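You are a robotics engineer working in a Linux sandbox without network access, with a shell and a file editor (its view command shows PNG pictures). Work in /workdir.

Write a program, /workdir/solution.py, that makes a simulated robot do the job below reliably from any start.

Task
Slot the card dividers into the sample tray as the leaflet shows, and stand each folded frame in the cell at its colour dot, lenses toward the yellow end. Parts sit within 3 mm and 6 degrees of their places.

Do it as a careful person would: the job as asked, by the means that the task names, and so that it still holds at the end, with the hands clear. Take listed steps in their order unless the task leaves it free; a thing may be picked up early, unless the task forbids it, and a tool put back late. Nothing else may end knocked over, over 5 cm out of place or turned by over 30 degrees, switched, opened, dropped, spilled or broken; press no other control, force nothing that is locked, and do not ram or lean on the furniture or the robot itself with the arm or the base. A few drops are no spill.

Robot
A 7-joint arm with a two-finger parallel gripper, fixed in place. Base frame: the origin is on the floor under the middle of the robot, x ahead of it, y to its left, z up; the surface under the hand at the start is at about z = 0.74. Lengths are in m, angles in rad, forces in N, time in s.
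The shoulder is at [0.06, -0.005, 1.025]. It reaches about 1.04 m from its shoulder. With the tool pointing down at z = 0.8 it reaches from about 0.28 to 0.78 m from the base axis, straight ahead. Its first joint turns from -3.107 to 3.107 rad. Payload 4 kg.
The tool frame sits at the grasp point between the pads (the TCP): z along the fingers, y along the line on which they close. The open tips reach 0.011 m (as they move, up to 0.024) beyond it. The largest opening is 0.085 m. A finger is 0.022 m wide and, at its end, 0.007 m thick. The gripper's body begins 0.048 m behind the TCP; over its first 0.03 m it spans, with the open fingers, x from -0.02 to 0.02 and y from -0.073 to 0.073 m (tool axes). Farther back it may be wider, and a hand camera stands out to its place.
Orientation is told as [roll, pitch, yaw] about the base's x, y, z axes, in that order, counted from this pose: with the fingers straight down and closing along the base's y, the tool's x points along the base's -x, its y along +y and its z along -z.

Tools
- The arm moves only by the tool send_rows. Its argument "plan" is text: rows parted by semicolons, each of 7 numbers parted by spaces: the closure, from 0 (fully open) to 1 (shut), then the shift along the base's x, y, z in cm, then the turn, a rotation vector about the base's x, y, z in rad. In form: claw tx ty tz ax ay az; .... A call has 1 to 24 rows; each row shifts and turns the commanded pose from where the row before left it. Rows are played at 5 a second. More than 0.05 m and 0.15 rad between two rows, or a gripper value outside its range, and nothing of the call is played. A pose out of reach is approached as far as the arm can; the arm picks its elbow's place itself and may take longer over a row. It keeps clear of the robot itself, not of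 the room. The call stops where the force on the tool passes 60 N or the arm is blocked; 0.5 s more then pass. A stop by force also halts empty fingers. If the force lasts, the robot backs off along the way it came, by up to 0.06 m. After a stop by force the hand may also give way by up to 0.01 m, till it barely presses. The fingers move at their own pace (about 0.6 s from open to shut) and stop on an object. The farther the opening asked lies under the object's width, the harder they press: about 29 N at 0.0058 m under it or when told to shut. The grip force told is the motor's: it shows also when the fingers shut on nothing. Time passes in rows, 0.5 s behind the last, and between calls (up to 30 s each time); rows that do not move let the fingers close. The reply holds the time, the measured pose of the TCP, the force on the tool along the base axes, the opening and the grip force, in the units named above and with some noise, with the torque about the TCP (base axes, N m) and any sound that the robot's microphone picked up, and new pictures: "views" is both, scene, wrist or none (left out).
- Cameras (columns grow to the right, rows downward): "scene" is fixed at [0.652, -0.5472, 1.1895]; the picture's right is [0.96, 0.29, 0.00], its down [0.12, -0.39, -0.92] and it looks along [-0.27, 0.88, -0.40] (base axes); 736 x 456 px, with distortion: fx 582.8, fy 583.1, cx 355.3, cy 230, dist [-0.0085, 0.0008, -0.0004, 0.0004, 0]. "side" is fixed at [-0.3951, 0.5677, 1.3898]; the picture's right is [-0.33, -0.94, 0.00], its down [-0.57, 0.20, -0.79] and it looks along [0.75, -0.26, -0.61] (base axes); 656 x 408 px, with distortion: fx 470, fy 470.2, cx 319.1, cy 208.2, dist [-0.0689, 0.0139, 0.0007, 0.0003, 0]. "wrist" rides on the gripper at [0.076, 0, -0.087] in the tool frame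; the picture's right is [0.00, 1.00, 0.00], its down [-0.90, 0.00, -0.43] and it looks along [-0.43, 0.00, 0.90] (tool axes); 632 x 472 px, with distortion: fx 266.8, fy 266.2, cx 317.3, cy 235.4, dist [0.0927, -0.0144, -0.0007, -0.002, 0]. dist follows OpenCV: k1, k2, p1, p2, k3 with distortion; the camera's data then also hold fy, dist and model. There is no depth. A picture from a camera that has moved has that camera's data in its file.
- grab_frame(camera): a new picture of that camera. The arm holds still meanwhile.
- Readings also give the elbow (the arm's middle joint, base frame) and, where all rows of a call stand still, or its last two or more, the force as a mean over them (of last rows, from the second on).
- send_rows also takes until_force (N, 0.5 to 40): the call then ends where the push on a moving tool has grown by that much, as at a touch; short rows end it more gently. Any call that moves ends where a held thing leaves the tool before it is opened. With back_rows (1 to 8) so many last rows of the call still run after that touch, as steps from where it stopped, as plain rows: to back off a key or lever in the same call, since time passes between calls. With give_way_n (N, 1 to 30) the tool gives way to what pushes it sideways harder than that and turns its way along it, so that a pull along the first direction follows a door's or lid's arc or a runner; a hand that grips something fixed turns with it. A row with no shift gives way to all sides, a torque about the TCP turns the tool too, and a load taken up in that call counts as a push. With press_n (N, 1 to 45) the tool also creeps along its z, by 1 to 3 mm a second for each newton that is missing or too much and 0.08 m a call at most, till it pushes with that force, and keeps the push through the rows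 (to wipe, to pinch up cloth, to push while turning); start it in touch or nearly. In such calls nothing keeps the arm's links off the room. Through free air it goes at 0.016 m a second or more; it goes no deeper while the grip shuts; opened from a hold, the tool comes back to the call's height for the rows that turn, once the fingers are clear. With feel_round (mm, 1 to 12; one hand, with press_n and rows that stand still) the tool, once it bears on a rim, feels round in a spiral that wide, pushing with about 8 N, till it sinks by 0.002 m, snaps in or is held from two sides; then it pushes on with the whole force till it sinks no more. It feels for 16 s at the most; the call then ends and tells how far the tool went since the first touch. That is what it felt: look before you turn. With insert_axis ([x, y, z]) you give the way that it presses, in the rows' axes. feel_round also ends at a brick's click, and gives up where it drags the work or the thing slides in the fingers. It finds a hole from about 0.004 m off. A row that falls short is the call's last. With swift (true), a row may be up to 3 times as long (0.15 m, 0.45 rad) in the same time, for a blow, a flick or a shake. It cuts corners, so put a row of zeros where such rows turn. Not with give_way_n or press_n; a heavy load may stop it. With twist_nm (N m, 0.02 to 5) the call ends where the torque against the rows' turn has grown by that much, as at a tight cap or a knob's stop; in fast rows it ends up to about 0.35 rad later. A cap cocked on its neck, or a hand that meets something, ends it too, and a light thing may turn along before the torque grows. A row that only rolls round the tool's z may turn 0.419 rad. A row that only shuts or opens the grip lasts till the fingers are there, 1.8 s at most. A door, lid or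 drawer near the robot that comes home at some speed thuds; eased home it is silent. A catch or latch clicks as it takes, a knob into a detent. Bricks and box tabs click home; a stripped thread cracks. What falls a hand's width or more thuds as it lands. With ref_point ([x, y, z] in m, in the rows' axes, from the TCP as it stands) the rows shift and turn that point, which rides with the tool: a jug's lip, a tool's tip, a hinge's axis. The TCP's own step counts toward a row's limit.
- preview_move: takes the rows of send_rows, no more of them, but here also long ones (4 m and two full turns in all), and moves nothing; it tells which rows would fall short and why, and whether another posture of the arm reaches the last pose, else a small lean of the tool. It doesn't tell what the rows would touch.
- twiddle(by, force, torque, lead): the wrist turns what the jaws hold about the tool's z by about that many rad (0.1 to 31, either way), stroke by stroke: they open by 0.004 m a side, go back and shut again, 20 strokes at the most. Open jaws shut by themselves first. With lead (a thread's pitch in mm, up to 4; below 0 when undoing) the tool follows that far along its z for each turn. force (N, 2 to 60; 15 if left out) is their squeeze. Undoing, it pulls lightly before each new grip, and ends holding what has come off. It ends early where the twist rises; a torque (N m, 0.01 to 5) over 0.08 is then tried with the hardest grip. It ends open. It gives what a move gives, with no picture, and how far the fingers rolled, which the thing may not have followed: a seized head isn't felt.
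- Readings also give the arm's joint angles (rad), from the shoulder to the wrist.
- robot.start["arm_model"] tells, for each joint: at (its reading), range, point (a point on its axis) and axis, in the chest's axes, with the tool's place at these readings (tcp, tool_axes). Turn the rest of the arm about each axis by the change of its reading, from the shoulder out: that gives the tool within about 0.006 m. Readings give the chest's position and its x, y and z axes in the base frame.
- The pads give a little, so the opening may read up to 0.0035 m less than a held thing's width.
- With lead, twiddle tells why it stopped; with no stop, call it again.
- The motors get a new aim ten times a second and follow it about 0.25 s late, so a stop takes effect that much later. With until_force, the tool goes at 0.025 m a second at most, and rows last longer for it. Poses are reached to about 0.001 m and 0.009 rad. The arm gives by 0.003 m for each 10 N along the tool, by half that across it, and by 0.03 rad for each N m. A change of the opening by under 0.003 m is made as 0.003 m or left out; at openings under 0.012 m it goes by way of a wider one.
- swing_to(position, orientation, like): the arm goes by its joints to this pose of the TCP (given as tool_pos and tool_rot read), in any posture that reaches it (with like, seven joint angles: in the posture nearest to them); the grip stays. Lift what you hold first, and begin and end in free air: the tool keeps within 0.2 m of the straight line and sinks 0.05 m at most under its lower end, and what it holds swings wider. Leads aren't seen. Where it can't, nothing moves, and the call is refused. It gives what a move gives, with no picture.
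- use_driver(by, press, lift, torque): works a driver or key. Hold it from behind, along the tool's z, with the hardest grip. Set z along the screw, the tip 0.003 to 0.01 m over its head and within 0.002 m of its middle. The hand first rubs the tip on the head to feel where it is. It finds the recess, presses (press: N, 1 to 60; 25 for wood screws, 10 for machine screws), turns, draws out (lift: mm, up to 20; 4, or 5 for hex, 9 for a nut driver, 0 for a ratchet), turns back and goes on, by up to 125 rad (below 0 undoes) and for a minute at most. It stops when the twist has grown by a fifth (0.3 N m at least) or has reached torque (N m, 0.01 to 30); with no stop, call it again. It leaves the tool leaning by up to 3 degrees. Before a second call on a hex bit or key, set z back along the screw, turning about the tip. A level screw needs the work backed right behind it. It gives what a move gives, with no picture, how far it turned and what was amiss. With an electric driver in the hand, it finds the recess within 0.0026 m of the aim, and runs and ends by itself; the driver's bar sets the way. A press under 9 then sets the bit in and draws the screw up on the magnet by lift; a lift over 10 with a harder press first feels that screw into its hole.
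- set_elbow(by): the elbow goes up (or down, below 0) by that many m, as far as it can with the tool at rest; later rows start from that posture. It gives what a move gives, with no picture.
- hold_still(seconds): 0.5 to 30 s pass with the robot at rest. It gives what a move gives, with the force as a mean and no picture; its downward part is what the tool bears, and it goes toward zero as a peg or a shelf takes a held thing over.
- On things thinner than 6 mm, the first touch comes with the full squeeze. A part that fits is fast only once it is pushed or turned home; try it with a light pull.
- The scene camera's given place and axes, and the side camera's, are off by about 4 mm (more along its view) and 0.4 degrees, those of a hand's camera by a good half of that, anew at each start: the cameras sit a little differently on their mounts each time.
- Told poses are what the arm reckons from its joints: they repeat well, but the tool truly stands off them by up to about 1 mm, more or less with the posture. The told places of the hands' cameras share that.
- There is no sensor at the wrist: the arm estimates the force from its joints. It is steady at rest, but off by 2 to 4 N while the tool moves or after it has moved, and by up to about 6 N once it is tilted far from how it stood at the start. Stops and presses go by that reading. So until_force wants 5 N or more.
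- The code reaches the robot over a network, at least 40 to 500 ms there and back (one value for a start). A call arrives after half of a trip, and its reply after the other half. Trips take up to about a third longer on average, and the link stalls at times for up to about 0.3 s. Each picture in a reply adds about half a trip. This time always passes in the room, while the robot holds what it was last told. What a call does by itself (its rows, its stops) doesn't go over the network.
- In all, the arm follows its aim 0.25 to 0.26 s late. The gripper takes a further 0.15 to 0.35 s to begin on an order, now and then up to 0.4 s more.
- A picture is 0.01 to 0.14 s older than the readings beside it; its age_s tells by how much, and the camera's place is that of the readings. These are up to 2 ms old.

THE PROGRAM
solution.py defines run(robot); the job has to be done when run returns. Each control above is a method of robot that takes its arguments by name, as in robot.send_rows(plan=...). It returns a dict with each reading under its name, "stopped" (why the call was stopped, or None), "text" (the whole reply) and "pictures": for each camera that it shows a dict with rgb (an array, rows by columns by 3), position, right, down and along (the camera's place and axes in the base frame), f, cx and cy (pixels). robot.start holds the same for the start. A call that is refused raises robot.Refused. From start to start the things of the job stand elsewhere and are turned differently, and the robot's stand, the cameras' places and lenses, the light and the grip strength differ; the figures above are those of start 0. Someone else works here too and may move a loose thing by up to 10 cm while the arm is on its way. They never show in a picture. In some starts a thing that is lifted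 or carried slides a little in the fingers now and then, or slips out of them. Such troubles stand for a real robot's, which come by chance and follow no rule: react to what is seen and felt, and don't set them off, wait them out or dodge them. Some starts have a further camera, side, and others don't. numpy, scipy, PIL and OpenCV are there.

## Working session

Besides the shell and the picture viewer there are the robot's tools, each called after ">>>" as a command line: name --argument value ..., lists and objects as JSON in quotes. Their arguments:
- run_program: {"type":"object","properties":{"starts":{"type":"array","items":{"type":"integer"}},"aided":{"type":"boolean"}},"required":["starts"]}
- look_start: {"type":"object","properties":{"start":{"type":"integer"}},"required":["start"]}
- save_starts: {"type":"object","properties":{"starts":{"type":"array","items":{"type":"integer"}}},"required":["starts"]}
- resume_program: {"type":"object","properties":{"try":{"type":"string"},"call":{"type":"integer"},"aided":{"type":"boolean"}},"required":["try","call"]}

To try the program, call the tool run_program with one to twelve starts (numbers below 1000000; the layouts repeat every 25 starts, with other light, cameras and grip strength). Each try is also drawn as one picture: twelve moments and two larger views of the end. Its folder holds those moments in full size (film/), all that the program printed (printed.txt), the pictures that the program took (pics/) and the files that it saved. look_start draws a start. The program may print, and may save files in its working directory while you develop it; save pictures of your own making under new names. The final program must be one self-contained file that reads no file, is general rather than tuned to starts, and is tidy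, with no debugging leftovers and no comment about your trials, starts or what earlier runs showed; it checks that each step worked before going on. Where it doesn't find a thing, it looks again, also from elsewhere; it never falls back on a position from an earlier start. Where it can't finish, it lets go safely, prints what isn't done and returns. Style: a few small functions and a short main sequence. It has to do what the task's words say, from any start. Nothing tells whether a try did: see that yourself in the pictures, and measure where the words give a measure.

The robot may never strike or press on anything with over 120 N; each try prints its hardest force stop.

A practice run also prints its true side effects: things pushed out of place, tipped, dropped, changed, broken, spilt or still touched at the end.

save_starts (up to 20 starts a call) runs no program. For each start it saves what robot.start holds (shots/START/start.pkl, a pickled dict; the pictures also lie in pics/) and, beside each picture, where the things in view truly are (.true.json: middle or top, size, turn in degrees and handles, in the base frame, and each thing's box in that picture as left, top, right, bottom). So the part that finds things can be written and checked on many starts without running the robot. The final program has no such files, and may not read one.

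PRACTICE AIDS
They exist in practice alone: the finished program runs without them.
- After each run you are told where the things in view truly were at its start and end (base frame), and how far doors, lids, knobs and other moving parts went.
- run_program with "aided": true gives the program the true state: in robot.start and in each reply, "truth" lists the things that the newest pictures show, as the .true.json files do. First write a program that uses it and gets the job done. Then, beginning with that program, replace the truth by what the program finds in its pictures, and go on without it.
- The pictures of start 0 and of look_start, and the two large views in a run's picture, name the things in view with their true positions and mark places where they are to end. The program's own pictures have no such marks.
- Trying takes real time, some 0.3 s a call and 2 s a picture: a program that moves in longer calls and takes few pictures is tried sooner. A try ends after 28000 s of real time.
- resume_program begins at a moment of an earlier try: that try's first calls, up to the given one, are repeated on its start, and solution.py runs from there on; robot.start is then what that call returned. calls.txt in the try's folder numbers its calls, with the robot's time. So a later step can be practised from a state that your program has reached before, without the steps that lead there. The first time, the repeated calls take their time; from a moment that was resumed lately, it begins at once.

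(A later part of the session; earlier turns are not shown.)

```bash
cd /workdir; cat src/a_geometry.py src/b_shapes.py
```

```text
"""Slots the card dividers into the sample tray and stands each frame in the cell at its dot.

Things are found by fitting shape models to the wrist camera's pictures. Poses are 4 x 4
matrices in the base frame. The "hand" frame is the tool frame with z up: the fingers close
along its y, and the camera sits on its -x side.
"""
from collections import namedtuple
from contextlib import suppress
from itertools import compress, product

import cv2
import numpy as np
from numpy.linalg import inv, norm
from scipy.optimize import linear_sum_assignment
from scipy.spatial import cKDTree
from scipy.spatial.transform import Rotation

MM = 0.001
TABLE = 0.74


class Trouble(Exception):
    """A step did not work."""


# ---------------------------------------------------------------- poses

def pose(x=0.0, y=0.0, z=0.0, yaw=0.0, pitch=0.0, roll=0.0):
    T = np.eye(4)
    T[:3, :3] = Rotation.from_euler("xyz", [roll, pitch, yaw]).as_matrix()
    T[:3, 3] = x, y, z
    return T


def step_pose(step):
    """The pose for a shift and a rotation vector."""
    T = np.eye(4)
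    T[:3, :3] = Rotation.from_rotvec(step[3:]).as_matrix()
    T[:3, 3] = step[:3]
    return T


def pose_step(T):
    return np.r_[T[:3, 3], Rotation.from_matrix(T[:3, :3]).as_rotvec()]


def apply(T, points):
    return points @ T[:3, :3].T + T[:3, 3]


def unit(v):
    return v / (norm(v, axis=-1, keepdims=True) + 1e-12)


def wrap(angle):
    return (angle + np.pi) % (2 * np.pi) - np.pi


def yaw_of(T):
    return np.arctan2(T[1, 0], T[0, 0])


def raised(T, by):
    return pose(z=by) @ T


def slid(T, to):
    """A pose shifted and turned over the bench to meet another; it keeps its height and its tilt."""
    return pose(*to[:2, 3], T[2, 3], yaw_of(to @ inv(T))) @ pose(*-T[:3, 3]) @ T


def upright(T):
    return T[2, 2] > 0.65


FLIPS = pose(), pose(yaw=np.pi)
MOUNT = pose(-0.0757, 0, 0.0864, pitch=-0.4454) @ pose(yaw=np.pi / 2, roll=np.pi)


# ---------------------------------------------------------------- shapes (sizes in mm)

BENCH = (70, 145, 105)
PAINT = {  # colour of the top and of the sides
    "wall": ((95, 90, 85), (35, 32, 30)), "yellow": ((250, 210, 85), (170, 120, 25)),
    "felt": ((215, 205, 190),) * 2, "label": ((245, 240, 230),) * 2,
    "card": ((215, 160, 85), (115, 75, 28)), "holder": ((140, 133, 130), (55, 60, 58)),
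    "tin": ((215, 115, 55), (150, 70, 25)), "lens": ((88, 92, 80),) * 2, "finger": ((35, 35, 33),) * 2}
FRAME_COLOURS = {"black": (35, 40, 38), "red": (150, 35, 30), "brown": (115, 65, 35),
                 "blue": (35, 55, 130), "pink": (215, 140, 150), "green": (35, 85, 50)}
DOT_COLOURS = {"black": (95, 90, 88), "red": (225, 95, 85), "brown": (155, 110, 85),
               "blue": (110, 135, 200), "pink": (245, 180, 195), "green": (115, 180, 115)}
PITCH = 49.7 * MM       # from cell to cell
RAIL = 75 * MM          # from the tray's middle to a long divider
FLOOR = 4 * MM          # of the tray, and of the holders' slots
CARD_HEIGHT, HOLDER_TOP = 28 * MM, 13 * MM
LONG_SLOTS, SHORT_SLOTS = np.array([19, -19]) * MM, np.array([72, 36, 0, -36, -72]) * MM    # in the holders
WALL = 16 * MM          # from the tray's floor to its rim
TIP = 24.2 * MM         # of nearly shut fingers, below the TCP


def contrast(colours, step, lightness):
    """How far colours go along a step in colour, with that much weight on lightness."""
    weight = step - (1 - lightness) * step.mean(-1, keepdims=True)
    return (colours * weight).sum(-1) / ((step * weight).sum(-1) + 1e-9)


def box(x0, x1, y0, y1, z0, z1, paint):
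    return np.array([x0, y0, z0]) * MM, np.array([x1, y1, z1]) * MM, paint


def box_edges(boxes, spacing):
    """Points along the edges of boxes, and the edges' directions."""
    points, directions = [], []
    for low, high, _ in boxes:
        for axis in np.flatnonzero(high - low > 1.5 * MM):
            n = int((high - low)[axis] / spacing) + 1
            for corner in ((0, 0), (0, 1), (1, 0), (1, 1)):
                share = np.insert(np.tile(np.array(corner, float), (n, 1)), axis, (np.arange(n) + 0.5) / n, 1)
                points.append(low + share * (high - low))
                directions.append(np.tile(np.eye(3)[axis], (n, 1)))
    return np.vstack(points), np.vstack(directions)


class Solid:
    """A thing made of painted boxes, with round dots on it."""
    lightness = 0.15    # counts little on its edges, as shadows lie beside them

    def __init__(self, boxes, dots=(), spacing=4 * MM):
        self.boxes, self.dots = boxes, np.reshape(dots, (-1, 3))
        self.points, self.directions = box_edges(boxes, spacing)

    def outline(self, view, T, scene):
        """Edge points in sight (own frame), the way across each (base frame) and the step in colour."""
        rays = apply(T, self.points) - view.eye
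        across = unit(np.cross(rays, self.directions @ T[:3, :3].T))
        probes = [cast(view, unit(rays) + across * px / view.focal, [(self, T), *scene])
                  for px in (-2, -0.3, 0.3, 2)]
        (_, far_a), (depth_a, a), (depth_b, b), (_, far_b) = probes
        keep = (abs(np.minimum(depth_a, depth_b) - norm(rays, axis=1)) < 2 * MM) & (norm(b - a, axis=1) > 70)
        keep &= (abs(contrast(np.array([far_a - a, far_b - b]), b - a, self.lightness)) < 0.4).all(0)
        ring = np.array([[np.cos(t), np.sin(t), 0] for t in np.arange(12) * np.pi / 6])
        rims = (self.dots[:, None] + 6 * MM * ring).reshape(-1, 3)
        outward = np.tile(ring, (len(self.dots), 1)) @ T[:3, :3].T
        sight = apply(T, rims) - view.eye
        clear = cast(view, unit(sight), scene)[0] > norm(sight, axis=1)
        tangent = np.cross(T[:3, 2], outward)
        return (np.vstack([self.points[keep], rims[clear]]),
                np.vstack([across[keep], unit(np.cross(tangent, -sight))[clear]]),
                np.vstack([(b - a)[keep], np.full((clear.sum(), 3), 90.0)]))


class Card(Solid):
    """A divider: its x runs along it, and its z from its foot to its top edge."""

    def __init__(self, half, notches):
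        super().__init__([box(-half, half, -1, 1, 0, 28, "card")], spacing=2 * MM)
        self.half, self.notches = half * MM, np.array(notches)


class Wire:
    """A spectacle frame, made of tubes. Its x runs along it, and its lenses face -y."""
    boxes = ()

    def __init__(self, colour, lightness, lines):
        self.colour, self.lightness = np.array(colour, float), lightness
        self.points = np.vstack([(p[1:] + p[:-1]) / 2 for p, _ in lines])
        self.directions = np.vstack([unit(p[1:] - p[:-1]) for p, _ in lines])
        self.radii = np.vstack([np.tile(r, (len(p) - 1, 1)) for p, r in lines])

    def outline(self, view, T, scene):
        sight = apply(inv(T), view.eye) - self.points
        across = np.cross(sight, self.directions)
        slanted = np.tile(norm(across, axis=1) > 0.2 * norm(sight, axis=1), 2)
        across = unit(across)
        half = norm(across * self.radii, axis=1, keepdims=True)
        points = np.vstack([self.points + half * across, self.points - half * across])
        outward = np.vstack([across, -across]) @ T[:3, :3].T
        rays = apply(T, points) - view.eye
        beside = unit(rays) + outward * 2 / view.focal
        depth, behind = cast(view, beside, [(LENSES, T), *scene])
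        keep = slanted & (depth > norm(rays, axis=1) - 4 * MM) & ~self.covers(view, T, beside)
        step = behind - self.colour
        step -= step.mean(1, keepdims=True) * (behind == PAINT["lens"][0]).all(1, keepdims=True)    # by hue alone
        keep &= norm(step, axis=1) > 30
        return points[keep], outward[keep], step[keep]

    def covers(self, view, T, rays):
        """Which of the rays from the camera meet a tube."""
        rays, centres = unit(rays @ T[:3, :3]), self.points - apply(inv(T), view.eye)
        miss = centres[None] - (rays @ centres.T)[..., None] * rays[:, None]
        return (norm(miss / self.radii, axis=2) < 1).any(1)


def tube(corners, radii):
    """A line of even short steps through the corners, with the tube's radii along x, y and z."""
    corners = np.array(corners, float)
    along = np.r_[0, np.cumsum(norm(np.diff(corners, axis=0), axis=1))]
    at = np.linspace(0, along[-1], int(along[-1] / 2) + 2)
    return np.stack([np.interp(at, along, c) for c in corners.T], 1) * MM, np.array(radii) * MM


def frame_lines():
    lines = [tube([(-8, -4.5, 30.4), (0, -5.5, 30.4), (8, -4.5, 30.4)], (1.7, 2.4, 1.7))]
    rim = [(34.6 + sx * (14.3 + 0.9 * sz) + 11.6 * np.cos(t), 21.3 + sz * 7.5 + 11.6 * np.sin(t))
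           for k, (sx, sz) in enumerate(((1, 1), (-1, 1), (-1, -1), (1, -1)))
           for t in (k + np.linspace(0, 1, 5)) * np.pi / 2]
    for side, fold in ((1, np.radians(8)), (-1, 0)):
        temple = [(side * (67.5 - s * np.cos(fold)), 5.5 + s * np.sin(fold), z)
                  for s, z in ((0, 32.1), (84, 32), (100, 24.8), (122, 3.7))]
        lines += [tube([(side * x, -3.9 - x / 36 + x * x / 670, z) for x, z in rim + rim[:1]], (2.1, 2.4, 2.1)),
                  tube(temple, (2.3, 1.45, 2.3)),
                  tube([(side * 60, -0.1, 32), (side * 66.4, 0.9, 32)], (2, 2.2, 2.5)),
                  tube([(side * 66.4, 0, 32), (side * 66.4, 6, 32)], (2, 2, 2.5))]
    return lines


def tip_depth(opening):
    """How far the fingertips lie below the TCP."""
    return np.sqrt((57.5 * MM) ** 2 - (opening / 2 - 5.5 * MM) ** 2) - 33 * MM


def pads(opening):
    """The two finger pads in the hand frame."""
    half, tip = opening / MM / 2, tip_depth(opening) / MM
    return Solid([box(-11, 11, y, y + 7, -tip, 37 - tip, "finger") for y in (half, -half - 7)], spacing=1.5 * MM)


TRAY = Solid([box(-148, 148, -85, 85, 0, 4, "felt"), box(-159.6, -147.7, -102.8, 89.2, 0, 20, "yellow"),
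              box(148, 152, -103, 89, 0, 20, "wall"), box(-148, 148, 85, 89, 0, 20, "wall"),
              box(-148, 148, -103, -85, 0, 20, "wall"), box(-143.8, 143.8, -101.6, -86.2, 20, 20.1, "label")],
             [((i - 2.5) * PITCH, -93.9 * MM, 20.1 * MM) for i in range(6)])
GUIDES = Solid([box(x, x + 8, y - 5, y + 5, 4, 20, "wall") for x in (-148, 140) for y in (-75, 75)])    # in the tray
LENSES = Solid([box(x - 24, x + 24, -2.6, -2.4, 4.3, 38.3, "lens") for x in (-34.6, 34.6)])
FOOTPRINT = Solid([box(-65, 65, -25, 25, 0, 5, "lens")])     # of a fallen frame
BULK = Solid([box(-68, 68, -8, 20, 0, 43, "lens")])          # of a frame
LONG_CARD = Card(147, [(n * PITCH, 0, 21 * MM) for n in range(-2, 3)])
SHORT_CARD = Card(84, [(x, 0, 7 * MM) for x in (-RAIL, RAIL)])
LONG_HOLDER = Solid([box(-158, 158, -30, 30, 0, 13, "holder")])
SHORT_HOLDER = Solid([box(-95, 95, -85, 85, 0, 13, "holder")])
TIN = Solid([box(-26, 26, -26, 26, 0, 18, "tin")])
FRAMES = {name: Wire(colour, {"green": 1.0, "pink": 0.0}.get(name, 0.15), frame_lines())
          for name, colour in FRAME_COLOURS.items()}
SHAPES = {"tray": TRAY, "long holder": LONG_HOLDER, "short holder": SHORT_HOLDER, "tin": TIN, **FRAMES}

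CENTRE = pose(z=CARD_HEIGHT / 2)        # of a card
FOOT_UP = pose(z=CARD_HEIGHT, roll=np.pi)
MIDDLE = pose(0, 5 * MM, 32 * MM)       # between a frame's bridge and its outer temple
STANDING = pose()
FACE_DOWN = pose(0, 21.3 * MM, 6.6 * MM, roll=np.pi / 2)
TOPPLED = pose(0, -27 * MM) @ FACE_DOWN     # from where it stood


def on_holder(T, holder):
    return (abs(inv(holder) @ T)[:2, 3] < SHORT_HOLDER.boxes[0][1][:2]).all()
```

```bash
cd /workdir; cat src/f_room.py src/f_stray.py
```

```text
# ---------------------------------------------------------------- room for the fingers and for a sliding card

# The tip and the back of a finger, with its links and the gripper's body behind it.
WEDGE = MM * np.array([(x * wide, out, up) for x in np.linspace(-1, 1, 9) for wide, out, up in [(11, 0, 0)] + [
    (11 if up < 35 else 19 if up < 90 else 45, np.clip(2.5 + 0.55 * up, 7, 54), up) for up in range(0, 150, 3)]])


def clearance(points, scene):
    """How near points come to the bench or to a thing on it."""
    gap = points[:, 2].min() - TABLE
    for shape, T in scene:
        own = apply(inv(T), points)
        gap = min(gap, *(np.maximum(low - own, own - high).max(1).min() for low, high, _ in shape.boxes))
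    return gap


def has_room(hand, opening, scene):
    """Whether the hand is clear of everything."""
    finger = WEDGE + [0, opening / 2, -tip_depth(opening)]
    return all(clearance(apply(hand, finger * [1, side, 1]), scene) > MM for side in (1, -1))


def heights(points, scene):
    """The height of the topmost thing at each point."""
    top = np.full(points.shape[:-1], TABLE)
    for shape, T in scene:
        own = apply(inv(T), points)[..., :2]
        for low, high, _ in shape.boxes:
            top = np.maximum(top, (T[2, 3] + high[2]) * ((own > low[:2]) & (own < high[:2])).all(-1))
    return top


def level(T):
    return pose(*T[:3, 3], yaw_of(T))


def slide(card, stops, scene):
    """The poses of a lying card as it slides from stop to stop and off things, or none where it runs into one."""
    along = np.arange(2 * MM - card.half, card.half - 2 * MM, 1.8 * MM)
    face, slopes = np.stack(np.meshgrid(along, [-12 * MM, 0, 12 * MM], 0), -1), np.linspace(-0.4, 0.4, 161)
    places, poses, underside = [level(stops[0])], [], np.inf
    for T in stops[1:]:
        start, whole = places[-1], pose_step(inv(places[-1]) @ level(T))
        count = int((norm(whole[:2]) + card.half * abs(whole[5])) / (4 * MM)) + 1
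        places += [start @ step_pose(whole * (k + 1) / count) for k in range(count)]
    for T, top in zip(places, heights(np.array([apply(T, face) for T in places]), scene).max(1)[..., 0]):
        if (top > underside + 2.5 * MM).any():
            return None
        middles = (top - slopes[:, None] * along).max(1)
        z, slope = middles.min(), slopes[middles.argmin()]
        underside = z + slope * along
        poses.append(pose(*T[:2, 3], z + MM, yaw_of(T), -np.arctan(slope)))
    return poses


# ---------------------------------------------------------------- a card that has fallen

FLAT = pose(0, CARD_HEIGHT / 2, roll=np.pi / 2)         # a lying card, about its centre
SPAN = 40 * MM      # of the fingers as they stand a card up at a wall
# Their way (mm): from the wall, over the floor, and how far one finger is ahead of the other and above it.
# That one lifts the card's near edge a little; then the other takes over below it, and the card rides up.
HANDOVER = np.array([(-28, 0, 4, 0), (-24.5, 3, 4, 6), (-20, 3, -2, 6), (-13, 13, -2, 6), (-6, 17, -2, 6),
                     (10, 9, -2, 6)]) * MM

# The hand in a card's axes, the opening to come with, and how far shutting rolls the card about its foot.
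Pinch = namedtuple("Pinch", "pose opening roll cost")
# The fingers' opening, the hand's poses from where it comes down, and whether it slides on what is there.
Push = namedtuple("Push", "opening hands grazing")


def pinches(card, steep):
    """Ways to take a card by its faces, over its top edge. A steep finger lifts that surely only near the middle."""
    for along, roll, depth, lean in product(np.linspace(-1, 1, 15), np.radians(range(-50, 51, 5)),
                                            np.array([12, 9, 6, 4]) * MM, (0, -1, 1)):
        if steep or np.degrees(abs(roll)) < (max(36, 52 - 20 * abs(along)) if depth > 8 * MM else 47 - 25 * abs(along)):
            x, opening = along * (card.half - 2 * MM), max(13 * MM, 2 * CARD_HEIGHT * abs(np.sin(roll)) + 7 * MM)
            tips = pose(z=CARD_HEIGHT * np.cos(roll) - depth, pitch=lean * 0.04 / (card.half + abs(x)))
            yield Pinch(pose(x, roll=roll) @ tips @ pose(z=tip_depth(opening)), opening, roll,
                        2 * abs(roll) - 100 * depth + 0.4 * abs(lean) + 0.5 * abs(along))


def pushers(stops, opening):
    """The hand's poses that put the fingers' lower front edge at each of the stops, whose y points ahead."""
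    ways = ([T @ pose(0, -11 * MM, tip_depth(opening), yaw) for T in stops] for yaw in (np.pi / 2, -np.pi / 2))
    return min(ways, key=lambda hands: effort(hands[0]))


class Stray:
    """Picks up a fallen card. It is only ever taken by its faces, so it may have to be slid or stood up first."""

    def __init__(self, bench, card, near):
        self.bench, self.arm, self.card, self.near = bench, bench.arm, card, near
        self.pinches, self.views, self.scene, self.missed = [], [], [], []

    def find(self):
        """Looks at the place from three sides; where no card shows there, from higher up and farther round."""
        high = False
        for _ in range(5):
            guess, self.views = pose(*(self.near @ CENTRE)[:2, 3], TABLE + 0.015, yaw_of(self.near)), []
            azimuth, radius = polar(guess)[:2]
            for turn in np.array([1.7, 0, -1.7]) * (1 if polar(self.arm.aim)[3] > 0 else -1):
                self.arm.travel(from_polar(azimuth + 0.1 * turn * high, min(radius, 0.62), TABLE + 0.17 + 0.15 * high, turn))
                self.views.append(self.arm.look())
            self.scene = self.bench.obstacles(self.views)
            found = fit_loose_card(self.views, self.card, guess, self.scene, FAR_FLUNG if high else DROPPED)
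            there = found.share > 0.5 and found.count > 100
            self.near = found.pose if there else self.near
            if there and not high and norm((self.near @ CENTRE - guess)[:2, 3]) < 0.04:
                return self.near
            high = not there
        raise Trouble("the fallen card was not found")

    def best_pinch(self, T):
        """The best pinch that has room, with the card's pose for it and whether that has the foot for its top."""
        options, poses = [], np.array([pinch.pose for pinch in self.pinches])
        tips = np.array([[(0, side * (pinch.opening / 2 + 7 * MM), -tip_depth(pinch.opening), 1) for side in (1, -1)]
                         for pinch in self.pinches]) @ poses.transpose(0, 2, 1)
        for by_foot, flip in product((False, True), FLIPS):
            P = T @ (FOOT_UP if by_foot else pose()) @ flip
            hands, ends = P @ poses, apply(P, tips[..., :3])
            likely = (hands[:, 2, 2] > 0.55) & (ends[..., 2] > heights(ends, self.scene) + MM).all(1)
            for missed in self.missed:
                likely &= (norm((hands - missed)[:, :3, 3], axis=1) > 0.025) | (hands[:, :3, 2] @ missed[:3, 2] < 0.9)
            options += [(3 * by_foot + pinch.cost + effort(P @ pinch.pose), P, pinch, by_foot)
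                        for pinch in compress(self.pinches, likely)]
        for _, P, pinch, by_foot in sorted(options, key=lambda option: option[0]):
            hand = P @ pinch.pose
            if NEAREST < stretch(hand) < REACH and all(
                    has_room(hand, opening, self.scene) for opening in (pinch.opening, pinch.opening / 2, 2 * MM)):
                return P, pinch, by_foot
        return None

    def take(self, T, pinch):
        """Comes in along the fingers after a close look, and shuts them; gives the card's pose in the hand."""
        arm, back = self.arm, pose(z=0.03)
        self.missed.append(T @ pinch.pose)
        arm.open_to(pinch.opening)
        arm.travel(T @ pinch.pose @ back)
        T = flattened(fit([*self.views, arm.look()], self.card, T, self.scene, TUMBLED, (5, 3, 2)).pose)
        arm.trim(T @ pinch.pose @ back, FINE)
        arm.touch(arm.aim @ inv(back))
        arm.grip(1 * MM, 5 * MM)
        self.missed.clear()
        return inv(arm.hand) @ T @ pose(roll=pinch.roll)

    def can_push(self, hands, opening):
        """Whether the hand has the room and the reach for the first stretch of a push."""
        return all(effort(T) < 1.5 and has_room(raised(T, 1.5 * MM), opening, self.scene)
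                   for T in np.linspace(hands[0], hands[1], 9))

    def lengthwise(self, path):
        """A push on the card's end that takes it along a path, or none."""
        ahead = np.sign((inv(path[0]) @ path[-1])[0, 3])
        end = level(path[0] @ pose(-ahead * self.card.half)) @ pose(yaw=-ahead * np.pi / 2)
        way = np.outer(np.arange(-27 * MM, norm((path[-1] - path[0])[:2, 3]), MM), [0, 1, 0])
        tops = heights(apply(end, way), self.scene) - end[2, 3]
        grazing = tops[:22].max() > max(tops.max() - 0.5 * MM, -7 * MM)
        z = max(tops.max() + 0.7 * MM * (not grazing), -5 * MM)
        for opening, aside in np.array([(12, 0), (0, 0), (0, -3), (0, 3)]) * MM:
            hands = pushers([end @ pose(aside, y, z) for y in (-5 * MM, way[-1, 1])], opening)
            far = max(hands, key=stretch)
            lean = inv(far) @ leaned(far, TIP)
            hands = [raised(T @ lean, 12 * MM * norm(lean[:2, 2])) for T in hands]
            if z < 0.5 * MM and self.can_push(hands, opening):
                return Push(opening, hands, grazing)
        return None

    def walls(self, flat):
        """The foot of each wall that faces a lying card, with y pointing into it."""
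        sides = [(self.bench.poses["tray"] @ pose(z=FLOOR) @ flip, -0.04, 0.04, RAIL - 5 * MM) for flip in FLIPS]
        for name, yaw in product(self.bench.cards, np.arange(4) * np.pi / 2):
            own = apply(pose(yaw=-yaw), SHAPES[name].points)
            sides.append((self.bench.poses[name] @ pose(yaw=yaw), own[:, 0].min(), own[:, 0].max(), own[:, 1].min()))
        for T, left, right, front in sides:
            own = inv(T) @ flat
            if left + 0.03 < own[0, 3] < right - 0.03 and own[1, 3] < front and abs(own[0, 0]) > 0.65:
                yield T @ pose(own[0, 3], front)

    def standing_up(self, flat, wall):
        """A push that sweeps the card to a wall and lifts its near edge till it stands there, or none."""
        own = inv(wall) @ flat
        path = slide(self.card, [flat, wall @ pose(0, -15.5 * MM, yaw=np.pi * (own[0, 0] < 0))], self.scene)
        if not path or abs(path[-1][2, 3] - wall[2, 3]) > 2 * MM or not self.best_pinch(wall @ pose(0, -MM)):
            return None
        behind = own[1, 3] - (CARD_HEIGHT / 2 + (SPAN / 2 + 11 * MM) * abs(own[1, 0])) / abs(own[0, 0]) - 5 * MM
        hands = pushers([wall @ pose(0, y, z, ahead / (SPAN + 7 * MM), -above / (SPAN + 7 * MM))
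                         for y, z, ahead, above in [(behind, *HANDOVER[0, 1:]), *HANDOVER]], SPAN)
        return Push(SPAN, hands, True) if self.can_push(hands, SPAN) else None

    def best_push(self, T):
        """The push that gets the card to where it overhangs enough, or on its way to stand at a wall; or none."""
        flat, options = (T if T[2, 1] > 0 else T @ FLIPS[1]) @ inv(FLAT), []
        for by in np.arange(-15, 16) * 0.012:
            path = slide(self.card, [flat, level(flat) @ pose(by)], self.scene) if by else [flat]
            first = path and by and self.lengthwise(path)
            if first or not by:
                options += [(abs(by), path[-1], first, None)] * bool(by) + [
                    (0.1 + 2 * abs(by) + norm((wall - path[-1])[:2, 3]) + 0.15 * ((inv(wall) @ path[-1])[0, 0] < 0),
                     path[-1], first, wall) for wall in self.walls(path[-1])]
        for _, end, first, wall in sorted(options, key=lambda option: option[0]):
            then = self.best_pinch(end @ FLAT) if wall is None else self.standing_up(end, wall)
            if then:
                self.near = end @ FLAT if first else wall
                return first or then
        return None

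    def next_move(self, T):
        """A pinch, or else a push that leads to one; a steep pinch is the last resort."""
        for steep in (False, True):
            self.pinches = list(pinches(self.card, steep))
            move = self.best_pinch(T) or self.best_push(T)
            if move:
                return move
        self.missed.clear()
        raise Trouble("the fallen card lies out of the fingers' reach")

    def shift(self, push):
        """Comes down beside the card, feeling for what lies under it, and pushes."""
        arm, start = self.arm, push.hands[0]
        arm.open_to(push.opening)
        arm.travel(raised(start, 0.035))
        arm.trim(raised(start, 0.035), np.array([0.7, 0.7, 1.2, 5, 8, 12]) * MM)
        arm.feel(raised(arm.aim, -0.035 - 4 * MM * push.grazing))
        if arm.hand[2, 3] > start[2, 3] + 4 * MM:
            raise Trouble("something was in the way")
        off = pose(*(arm.aim - start)[:2, 3], (arm.hand[2, 3] - start[2, 3] - 0.8 * MM) * push.grazing)
        arm.line(*[off @ hand for hand in push.hands], step=4 * MM, until_force=20)
        arm.lift(0.03)
```

```bash
cd /workdir; cat src/c_fit.py src/d_spot.py
```

```text
# ---------------------------------------------------------------- pictures and model fitting

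class View:
    """A picture with its camera; for the wrist camera also the hand's pose and opening."""

    def __init__(self, picture, mount=None, opening=None):
        self.lens = {k: picture[k] for k in ("f", "cx", "cy")}
        self.lens.update(fy=picture.get("fy", picture["f"]), dist=picture.get("dist", np.zeros(5)))
        self.focal, self.opening = picture["f"], opening
        self.rgb = cv2.GaussianBlur(picture["rgb"].astype(np.float32), (0, 0), 0.7)
        self.camera = np.eye(4)
        axes = np.array([picture["right"], picture["down"], picture["along"]]).T
        self.camera[:3, :3], self.camera[:3, 3] = Rotation.from_matrix(axes).as_matrix(), picture["position"]
        if mount is not None:
            self.hand = self.camera @ inv(MOUNT)
            self.camera = self.hand @ mount

    @property
    def eye(self):
        return self.camera[:3, 3]

    def pixels(self, points):
        """Where points, given in the camera's frame, show in the picture."""
        depth = np.maximum(points[..., 2], MM)
        x, y = points[..., 0] / depth, points[..., 1] / depth
        k1, k2, p1, p2, k3 = self.lens["dist"]
        r = x * x + y * y
        gain = 1 + r * (k1 + r * (k2 + r * k3))
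        u = self.focal * (x * gain + 2 * p1 * x * y + p2 * (r + 2 * x * x)) + self.lens["cx"]
        v = self.lens["fy"] * (y * gain + p1 * (r + 2 * y * y) + 2 * p2 * x * y) + self.lens["cy"]
        return np.where((r < 2.6)[..., None], np.stack([u, v], -1), -1000.0)

    def project(self, points):
        return self.pixels(apply(inv(self.camera), points))

    def shows(self, uv, margin=3):
        """Which pixels lie inside the picture and clear of the gripper."""
        height, width = self.rgb.shape[:2]
        inside = ((uv > margin) & (uv < np.array([width, height]) - 1 - margin)).all(-1)
        if self.opening is None:
            return inside
        low, high, _ = pads(self.opening).boxes[0]
        corners = np.array([[low[0], 0, low[2]], [low[0], high[1], low[2]], [high[0], low[1], low[2]]])
        (middle, top), (outer, _), (inner, _) = self.project(apply(self.hand, corners))
        aside, down = abs(uv[..., 0] - middle), uv[..., 1] - top + margin
        between = (aside < inner - middle - margin + 0.15 * np.maximum(down - 45, 0)) & (down < 158)
        return inside & (between | (down < 0.42 * np.maximum(0, aside - (outer - middle) - 10)))


def sample(image, uv):
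    uv = uv.astype(np.float32)
    return cv2.remap(image, uv[..., 0], uv[..., 1], cv2.INTER_LINEAR, borderMode=cv2.BORDER_REPLICATE)


def cast(view, rays, scene):
    """How far each ray from the camera goes in a scene of (shape, pose), and the colour it meets."""
    depth, colour = np.full(len(rays), np.inf), np.tile(np.array(BENCH, float), (len(rays), 1))
    for shape, T in scene:
        origin, slope = apply(inv(T), view.eye), 1 / (rays @ T[:3, :3] + 1e-12)
        for low, high, paint in shape.boxes:
            a, b = (low - origin) * slope, (high - origin) * slope
            near = np.minimum(a, b)
            entry = near.max(1)
            hit = (entry < np.maximum(a, b).min(1)) & (entry > 0) & (entry < depth)
            depth[hit] = entry[hit]
            colour[hit] = np.array(PAINT[paint])[(abs(T[2, near[hit].argmax(1)]) < 0.7).astype(int)]
    return depth, colour


Edges = namedtuple("Edges", "points pixels normals found crosswise")


def find_edges(view, shape, T, scene, reach):
    """Looks for each of the shape's edge points within reach pixels, straight across its edge."""
    points, across, step = shape.outline(view, T, scene)
    world = apply(T, points)
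    uv = view.project(world)
    keep = view.shows(uv, 5)
    points, across, step, world, uv = points[keep], across[keep], step[keep], world[keep], uv[keep]
    crosswise = abs(across @ T[:3, 0]) > abs(across @ T[:3, 1])
    if not keep.any():
        return Edges(points, uv, uv, crosswise, crosswise)
    tangent = unit(view.project(world + 1e-4 * unit(np.cross(across, world - view.eye))) - uv)
    normal = tangent[:, ::-1] * [1, -1]
    normal *= np.sign(((view.project(world + 1e-4 * across) - uv) * normal).sum(1, keepdims=True))
    offsets = np.arange(-reach - 1.25, reach + 1.3, 0.25)
    line = uv[:, None] + offsets[:, None] * normal[:, None]
    profile = sum(sample(view.rgb, line + k * tangent[:, None]) for k in (-1, 0, 1)) / 3
    profile = contrast(profile, step[:, None], shape.lightness)
    slope, offsets = profile[:, 6:] - profile[:, :-6], offsets[3:-3]
    peaks = (slope[:, 2:-2] >= slope[:, 1:-3]) & (slope[:, 2:-2] > slope[:, 3:-1]) & (slope[:, 2:-2] > 0.06)
    merit = peaks * np.minimum(slope[:, 2:-2], 0.4) / (1 + (offsets[2:-2] / reach) ** 2)
    rows, top = np.arange(len(uv)), merit.argmax(1) + 2
    before, at, after = (slope[rows, top + k] for k in (-2, 0, 2))
    offset = offsets[top] + np.clip(0.25 * (before - after) / np.minimum(before - 2 * at + after, -1e-6), -0.5, 0.5)
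    return Edges(points, uv + offset[:, None] * normal, normal, peaks.any(1), crosswise)


def misfit(view, in_camera, edges):
    return ((view.pixels(apply(in_camera, edges.points)) - edges.pixels) * edges.normals).sum(1) * edges.found


def settle(residuals, x, spread, scale):
    """Robust least squares on the residuals (px), with x held near zero within its spread."""
    for _ in range(3):
        r = residuals(x)
        J = np.stack([(residuals(x + 1e-6 * e) - r) / 1e-6 for e in np.eye(len(x))], 1)
        weighted = J.T / (1 + (r / scale) ** 2)
        x = x - np.linalg.solve(weighted @ J + np.diag(spread ** -2.0), weighted @ r + x / spread ** 2)
    return x


Fit = namedtuple("Fit", "pose share ends count")
ON_BENCH = np.array([20, 20, 0.5, 2, 2, 200]) * MM     # how far a guess may be off, in its own axes
LYING = np.array([20, 1, 20, 10, 200, 10]) * MM
DROPPED = np.array([40, 40, 10, 1200, 120, 300]) * MM
FAR_FLUNG = np.array([110, 110, 10, 1200, 120, 900]) * MM
TUMBLED = np.array([5, 5, 5, 200, 50, 50]) * MM
LYING_ANYWHERE = np.array([55, 1, 55, 10, 2000, 10]) * MM


def leeway(T):
    return ON_BENCH if upright(T) else LYING


def fit(views, shape, T, scene=(), spread=ON_BENCH, reaches=(12, 8, 5, 3, 2)):
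    """Refines a pose; tells the share of expected edge points that are there, also of those across its x."""
    def residuals(d):
        return np.concatenate([misfit(view, inv(view.camera) @ T @ step_pose(d), edges) for view, edges in seen])

    x = np.zeros(6)
    for reach in reaches:
        seen = [(view, find_edges(view, shape, T @ step_pose(x), scene, reach)) for view in views]
        x = settle(residuals, x, spread, reach / 4)
    there = np.concatenate([edges.found for _, edges in seen]) & (abs(residuals(x)) < 1)
    ends = there[np.concatenate([edges.crosswise for _, edges in seen])]
    return Fit(T @ step_pose(x), there.sum() / max(len(there), 1), (ends.sum() + 1) / (len(ends) + 1), there.sum())


def best(fits):
    return max(fits, key=lambda found: found.share)


def calibrate(views, tray):
    """The camera's true mount and the tray's pose, from pictures of the tray taken with the hand turned."""
    x, spread = np.zeros(12), np.array([3, 3, 3, 5, 5, 5, 10, 10, 1, 3, 3, 100]) * MM
    for reach in (10, 6, 4, 2, 2):
        for view in views:
            view.camera = view.hand @ MOUNT @ step_pose(x[:6])
        seen = [(view, find_edges(view, TRAY, tray @ step_pose(x[6:]), (), reach)) for view in views]
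        x = settle(lambda d: np.concatenate(
            [misfit(view, inv(view.hand @ MOUNT @ step_pose(d[:6])) @ tray @ step_pose(d[6:]), edges)
             for view, edges in seen]), x, spread, reach / 4)
    return MOUNT @ step_pose(x[:6]), tray @ step_pose(x[6:])


def hue_space(rgb):
    """Lightness and two colour ratios, in which the paints lie about evenly apart."""
    r, g, b = np.moveaxis(np.log(np.asarray(rgb, np.float32) + 12), -1, 0)
    return np.stack([0.2 * (r + g + b), r - g, 0.8 * (b - g)], -1)


def ridges(view, colour, scale):
    """Where thin lines of a colour show, from blurred to sharp; scale is in pixels to the metre."""
    around = cv2.medianBlur(np.uint8(view.rgb), 2 * int(20 * MM * scale) + 1)
    seen, step = (hue_space(rgb) - hue_space(around) for rgb in (view.rgb, colour))
    along = (seen * step).sum(2) / ((step * step).sum(2) + 0.05)
    like = np.float32(np.clip(2 * along, 0, 1) * np.exp(-5 * norm(seen - along[..., None] * step, axis=2) ** 2))
    return [cv2.GaussianBlur(like, (0, 0), blur) - cv2.GaussianBlur(like, (0, 0), 3 * blur)
            for blur in np.array([2, 1.3, 0.8]) * MM * scale]


def likely_poses(maps, points, weights, T, spread, count):
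    """Poses round T at which weighted points meet high values in the views' maps, each the best of many lots."""
    lots = np.random.default_rng(0)
    for _ in range(8):
        steps = np.zeros((1, 6))
        for stage, size in enumerate((1, 0.3, 0.12)):
            steps, score = lots.choice(steps, count) + size * spread * lots.normal(size=(count, 6)), 0
            moved = apply(T, points @ Rotation.from_euler("xyz", steps[:, 3:]).inv().as_matrix() + steps[:, None, :3])
            for view, blurred in maps.items():
                uv = view.project(moved)
                shown = view.shows(uv)
                score += (sample(blurred[stage], uv) * shown * weights).sum(1) / (shown.sum(1) + 15)
            steps = steps[np.argsort(-score)[:15]]
        yield T @ pose(*steps[0, :3], *steps[0, :2:-1])


def fit_frame(view, frame, T, scene, spread, count=1000):
    """Fits a frame; as its tubes look much alike, it is sought all round a pose unless it fits well there."""
    near = fit([view], frame, T, scene, spread)
    if near.share > 0.8:
        return near
    maps = {view: ridges(view, frame.colour, view.focal / norm(T[:3, 3] - view.eye))}
    guesses = likely_poses(maps, apply(inv(MIDDLE), frame.points[::3]), 1, T @ MIDDLE, spread, count)
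    far = best(fit([view], frame, guess @ inv(MIDDLE), scene, spread, (8, 5, 3, 2)) for guess in guesses)
    return far if far.share > near.share + 0.03 else near


def card_map(view, scene):
    """1 where a pixel has a card's colour, else -1, and in between on the scene's things of about that colour."""
    _, red, blue = hue_space(view.rgb).transpose(2, 0, 1)
    tan = np.where((red > 0.12) & (red < 0.55) & (blue < -0.22) & (blue < -0.8 * red), 1, -1).astype(np.float32)
    for shape, T in scene:
        for part in (part for part in shape.boxes if part[2] in ("card", "yellow")):
            uv = view.project(apply(T, box_edges([part], 8 * MM)[0]))
            if (uv > -1000).any():
                cv2.fillConvexPoly(tan, cv2.convexHull(np.int32(uv[uv[:, 0] > -1000])), -0.5)
    return [cv2.GaussianBlur(tan, (0, 0), blur) for blur in (8, 4, 1.5)]


def flattened(T):
    """The pose of a card; where that is about lying on its face, with its end edges level."""
    return T @ CENTRE @ pose(roll=np.arctan(T[2, 2] / T[2, 1])) @ inv(CENTRE) if abs(T[2, 2]) < 0.13 else T


def fit_loose_card(views, card, T, scene, spread):
    """Fits a card that lies anyhow near a pose on the bench; its notches tell its top edge from its foot."""
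    def notched(T):
        spots = apply(T, card.notches + np.array([[[x, 0, 0]] for x in (-5, 0, 5)]) * MM)
        seen = [(sample(view.rgb, uv), view.shows(uv).all(0)) for view in views for uv in [view.project(spots)]]
        return sum((np.minimum(norm(a - b, axis=1), norm(c - b, axis=1)) * shown).sum() for (a, b, c), shown in seen)

    def merit(found):
        known = any(shape is card and norm(((P - found.pose) @ CENTRE)[:3, 3]) < 3 * MM for shape, P in scene)
        sunk = clearance(apply(found.pose, card.points), scene) < -4 * MM
        return found.share * (1 + found.ends) * min(found.count, 300) * (not known) * (0.7 if sunk else 1)

    def likeliest(poses):
        return max((fit(views, card, T, scene, TUMBLED) for T in poses), key=merit)

    along = np.linspace(-1, 1, 15)
    face = [(x * (card.half - 4 * MM), 0, z * MM) for x in along for z in (-10, 0, 10)]
    round_it = [(x * card.half, 0, z * MM) for x in along for z in (-19, 19)]
    round_it += [(x * (card.half + out * MM), 0, z * MM) for x in (-1, 1) for out in (5, 15) for z in (-8, 8)]
    guesses = likely_poses({view: card_map(view, scene) for view in views}, np.array(face + round_it),
                           np.repeat([1, -1], [len(face), len(round_it)]), T, spread, 3000)
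    found = likeliest(guess @ inv(CENTRE) for guess in (T, *guesses))
    found = likeliest(found.pose @ side @ pose(roll=roll) for side in (pose(), FOOT_UP) for roll in np.arange(-2, 3) / 3)
    found = likeliest(found.pose @ pose(x * MM) for x in (0, -9, 9, -18, 18))
    return found._replace(pose=flattened(max(found.pose, found.pose @ FOOT_UP, key=notched)))


# ---------------------------------------------------------------- spotting things from afar

CELL = 2.5 * MM
STENCIL = CELL * np.stack(np.meshgrid(*[np.arange(-80, 81)] * 2), -1)   # the grid round a thing


def cues(view):
    """For each kind of surface, how much each pixel looks like it."""
    def disc(radius):
        return cv2.getStructuringElement(cv2.MORPH_ELLIPSE, (2 * int(radius * scale) + 3,) * 2)

    scale = view.focal / (view.eye[2] - TABLE)
    around = cv2.medianBlur(np.uint8(view.rgb), len(disc(25 * MM)))
    _, red, blue = hue_space(view.rgb).transpose(2, 0, 1)
    other = np.uint8(red > -0.16)
    bulky = cv2.dilate(cv2.morphologyEx(other, cv2.MORPH_OPEN, disc(16 * MM)), disc(5 * MM))
    stark = np.clip(norm(view.rgb - around, axis=2) / norm(around + 1.0, axis=2) * 4.5 - 0.2, 0, 1)
    return {"green": 1 - other, "other": other, "yellow": other * np.clip(-5 * blue - 0.3, 0, 1),
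            "grey": other * (red < 0.2) * (blue > -0.3), "thin": stark * (1 - bulky)}


class Plan:
    """The bench from above, put together from pictures."""

    def __init__(self, views):
        self.views, self.cues = views, [cues(view) for view in views]
        eyes = np.array([view.eye for view in views])
        margin = 0.85 * (eyes[:, 2].max() - TABLE)
        low, high = eyes.min(0) - margin, eyes.max(0) + margin
        self.xy = np.stack(np.meshgrid(np.arange(low[0], high[0], CELL), np.arange(low[1], high[1], CELL)), -1)
        self.in_reach = abs(norm(self.xy - SHOULDER[:2], axis=2) - 0.58) < 0.32
        self.free = np.ones_like(self.in_reach)

    def layer(self, cue, z):
        """A cue as it lies at a height over the bench; pictures from straight above count most."""
        total, weights = 0, 0.003
        points = np.insert(self.xy, 2, TABLE + z, -1)
        for view, maps in zip(self.views, self.cues):
            uv = view.project(points)
            weight = view.shows(uv) * ((view.eye[2] - TABLE - z) / norm(points - view.eye, axis=2)) ** 6
            total, weights = total + weight * sample(np.float32(maps[cue]), uv), weights + weight
        return np.float32(self.free * total / weights)

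    def beside(self, shape, T):
        """The places that lie clear of a thing."""
        own, points = apply(inv(T), np.insert(self.xy, 2, TABLE, -1))[..., :2], shape.points[:, :2]
        return ((own < points.min(0) - 5 * MM) | (own > points.max(0) + 5 * MM)).any(2)

    def matches(self, pattern, shape, count, least):
        """The poses at which a pattern of (cue, height, stencil) answers best, and with that score at least."""
        stencils = np.float32(np.dstack([stencil for _, _, stencil in pattern]))
        half = int(norm(STENCIL[stencils.any(2)], axis=1).max() / CELL) + 1
        layers = np.pad(np.dstack([self.layer(cue, z) for cue, z, _ in pattern]), ((half,) * 2, (half,) * 2, (0, 0)))
        top, yaw = np.zeros(self.free.shape, np.float32), np.zeros(self.free.shape)
        for turn in range(0, 360, 4):
            matrix = cv2.getRotationMatrix2D((80, 80), -turn, 1) + [[0, 0, half - 80]] * 2
            score = cv2.matchTemplate(layers, cv2.warpAffine(stencils, matrix, (2 * half + 1,) * 2), cv2.TM_CCORR)
            yaw[score > top] = np.radians(turn)
            top = np.maximum(top, score * self.free * self.in_reach)
        for _ in range(count):
            at = np.unravel_index(top.argmax(), top.shape)
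            if top[at] > least:
                T = pose(*self.xy[at], TABLE, yaw[at])
                yield T
                top *= self.beside(shape, T)

    def nearest(self, T):
        """The three pictures that show a place from nearest by."""
        return sorted(self.views, key=lambda v: norm(v.eye - T[:3, 3]) - v.shows(v.project(T[:3, 3])))[:3]


def patch(x0, x1, y0, y1):
    return ((STENCIL >= np.array([x0, y0]) * MM) & (STENCIL <= np.array([x1, y1]) * MM)).all(-1)


def evenly(region):
    return region / region.sum()


def slab_pattern(x0, x1, y0, y1, z, cue="other"):
    """A rectangle that is not green, with green all round it."""
    ring = patch(x0 - 16, x1 + 16, y0 - 16, y1 + 16) & ~patch(x0 - 2, x1 + 2, y0 - 2, y1 + 2)
    rim = patch(x0, x1, y0, y1) & ~patch(x0 + 16, x1 - 16, y0 + 16, y1 - 16)
    return [(cue, z * MM, (evenly(patch(x0, x1, y0, y1)) + evenly(rim)) / 4), ("green", z * MM, evenly(ring) / 2)]


def wire_pattern(points):
    """Thin lines at the heights of a frame's tubes, with bare bench beside them."""
    pattern = []
    for z in np.percentile(points[:, 2], (8, 35, 65, 92)):
        gap = cKDTree(points[abs(points[:, 2] - z) < 3 * MM, :2]).query(STENCIL)[0]
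        on, off = (np.exp(-(gap / width) ** 2) * (gap < 0.02) for width in (2.2 * MM, 10 * MM))
        pattern.append(("thin", z, (evenly(on) - 0.8 * evenly(off)) / 2))
    return pattern


def lens_pattern():
    """Two grey lenses that lie flat, with bare bench between them and round them."""
    lenses = patch(-55, -14, -13, 13) | patch(14, 55, -13, 13)
    ring = patch(-85, 85, -38, 38) & ~patch(-70, 70, -26, 26)
    return [("grey", 5 * MM, evenly(lenses) - 0.5 * evenly(ring) - 0.5 * evenly(patch(-3, 3, -15, 15)))]


PATTERNS = {"tray": slab_pattern(-160, 152, -103, 89, 16) + [
                ("yellow", 20 * MM, 0.1 * (evenly(patch(-160, -148, -100, 86)) - evenly(patch(140, 152, -100, 86))))],
            "long holder": slab_pattern(-158, 158, -30, 30, 12), "short holder": slab_pattern(-95, 95, -85, 85, 12),
            "tin": slab_pattern(-26, 26, -26, 26, 12, "yellow")}


def colour_misfit(views, T):
    """How unlike each frame's colour the thing at a frame's pose is."""
    points = np.vstack([FRAMES["black"].points + [0, aside, 0] for aside in np.linspace(-3, 3, 5) * MM])
    pixels = [(view, view.project(apply(T, points))) for view in views]
    seen = np.vstack([hue_space(sample(view.rgb, uv[None])[0])[view.shows(uv)] for view, uv in pixels])
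    plain = hue_space(BENCH) + [0.15, 0.2, 0.1]
    stark = norm(seen - plain, axis=1)
    colour = np.median(seen[stark >= np.percentile(stark, 72)], axis=0)
    return norm(colour - 0.75 * hue_space(list(FRAME_COLOURS.values())) - 0.25 * plain, axis=1)


def spot_frames(plan, scene):
    """The pose that fits best for each colour of frame that stands or lies on the bench."""
    poses, shares = {}, dict.fromkeys(FRAMES, 0.33)
    guesses = list(plan.matches(wire_pattern(FRAMES["black"].points), FRAMES["black"], 10, 0.25))
    guesses += [T @ flip @ FACE_DOWN for T in plan.matches(lens_pattern(), FOOTPRINT, 8, 0.3) for flip in FLIPS]
    for T in guesses:
        views = plan.nearest(T)
        colour = list(FRAMES)[colour_misfit(views, T).argmin()]
        found = fit(views, FRAMES[colour], T, scene, leeway(T), (4, 3, 2))
        if found.share > shares[colour]:
            poses[colour], shares[colour] = slid(T, found.pose), found.share
    return poses


def spot(views):
    """The poses of the tray, the holders and the frames in pictures of the bench."""
    plan, poses = Plan(views), {}
    for name, pattern in PATTERNS.items():
        for T in plan.matches(pattern, SHAPES[name], 1, 0.78):
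            poses[name] = slid(T, fit(plan.nearest(T), SHAPES[name], T, reaches=(5, 3, 2)).pose)
            plan.free &= plan.beside(SHAPES[name], T)
    return poses | spot_frames(plan, [(SHAPES[name], T) for name, T in poses.items()])


def read_dots(view, tray):
    """The colours of the tray's dots, from its yellow end on."""
    def colours(points):
        blot = np.array([[x, y, 0] for x in (-2, 0, 2) for y in (-2, 0, 2)]) * MM
        return np.median(sample(view.rgb, view.project(apply(tray, points[:, None] + blot))), axis=1)

    if not view.shows(view.project(apply(tray, TRAY.dots)), 8).all():
        raise Trouble("the tray's dots did not all show")
    seen = colours(TRAY.dots) / colours(TRAY.dots - np.sign(TRAY.dots) * [15 * MM, 0, 0]) * PAINT["label"][0]
    unlike = norm(hue_space(seen)[:, None] - hue_space(list(DOT_COLOURS.values())), axis=2)
    return [list(DOT_COLOURS)[k] for k in linear_sum_assignment(unlike ** 2)[1]]
```

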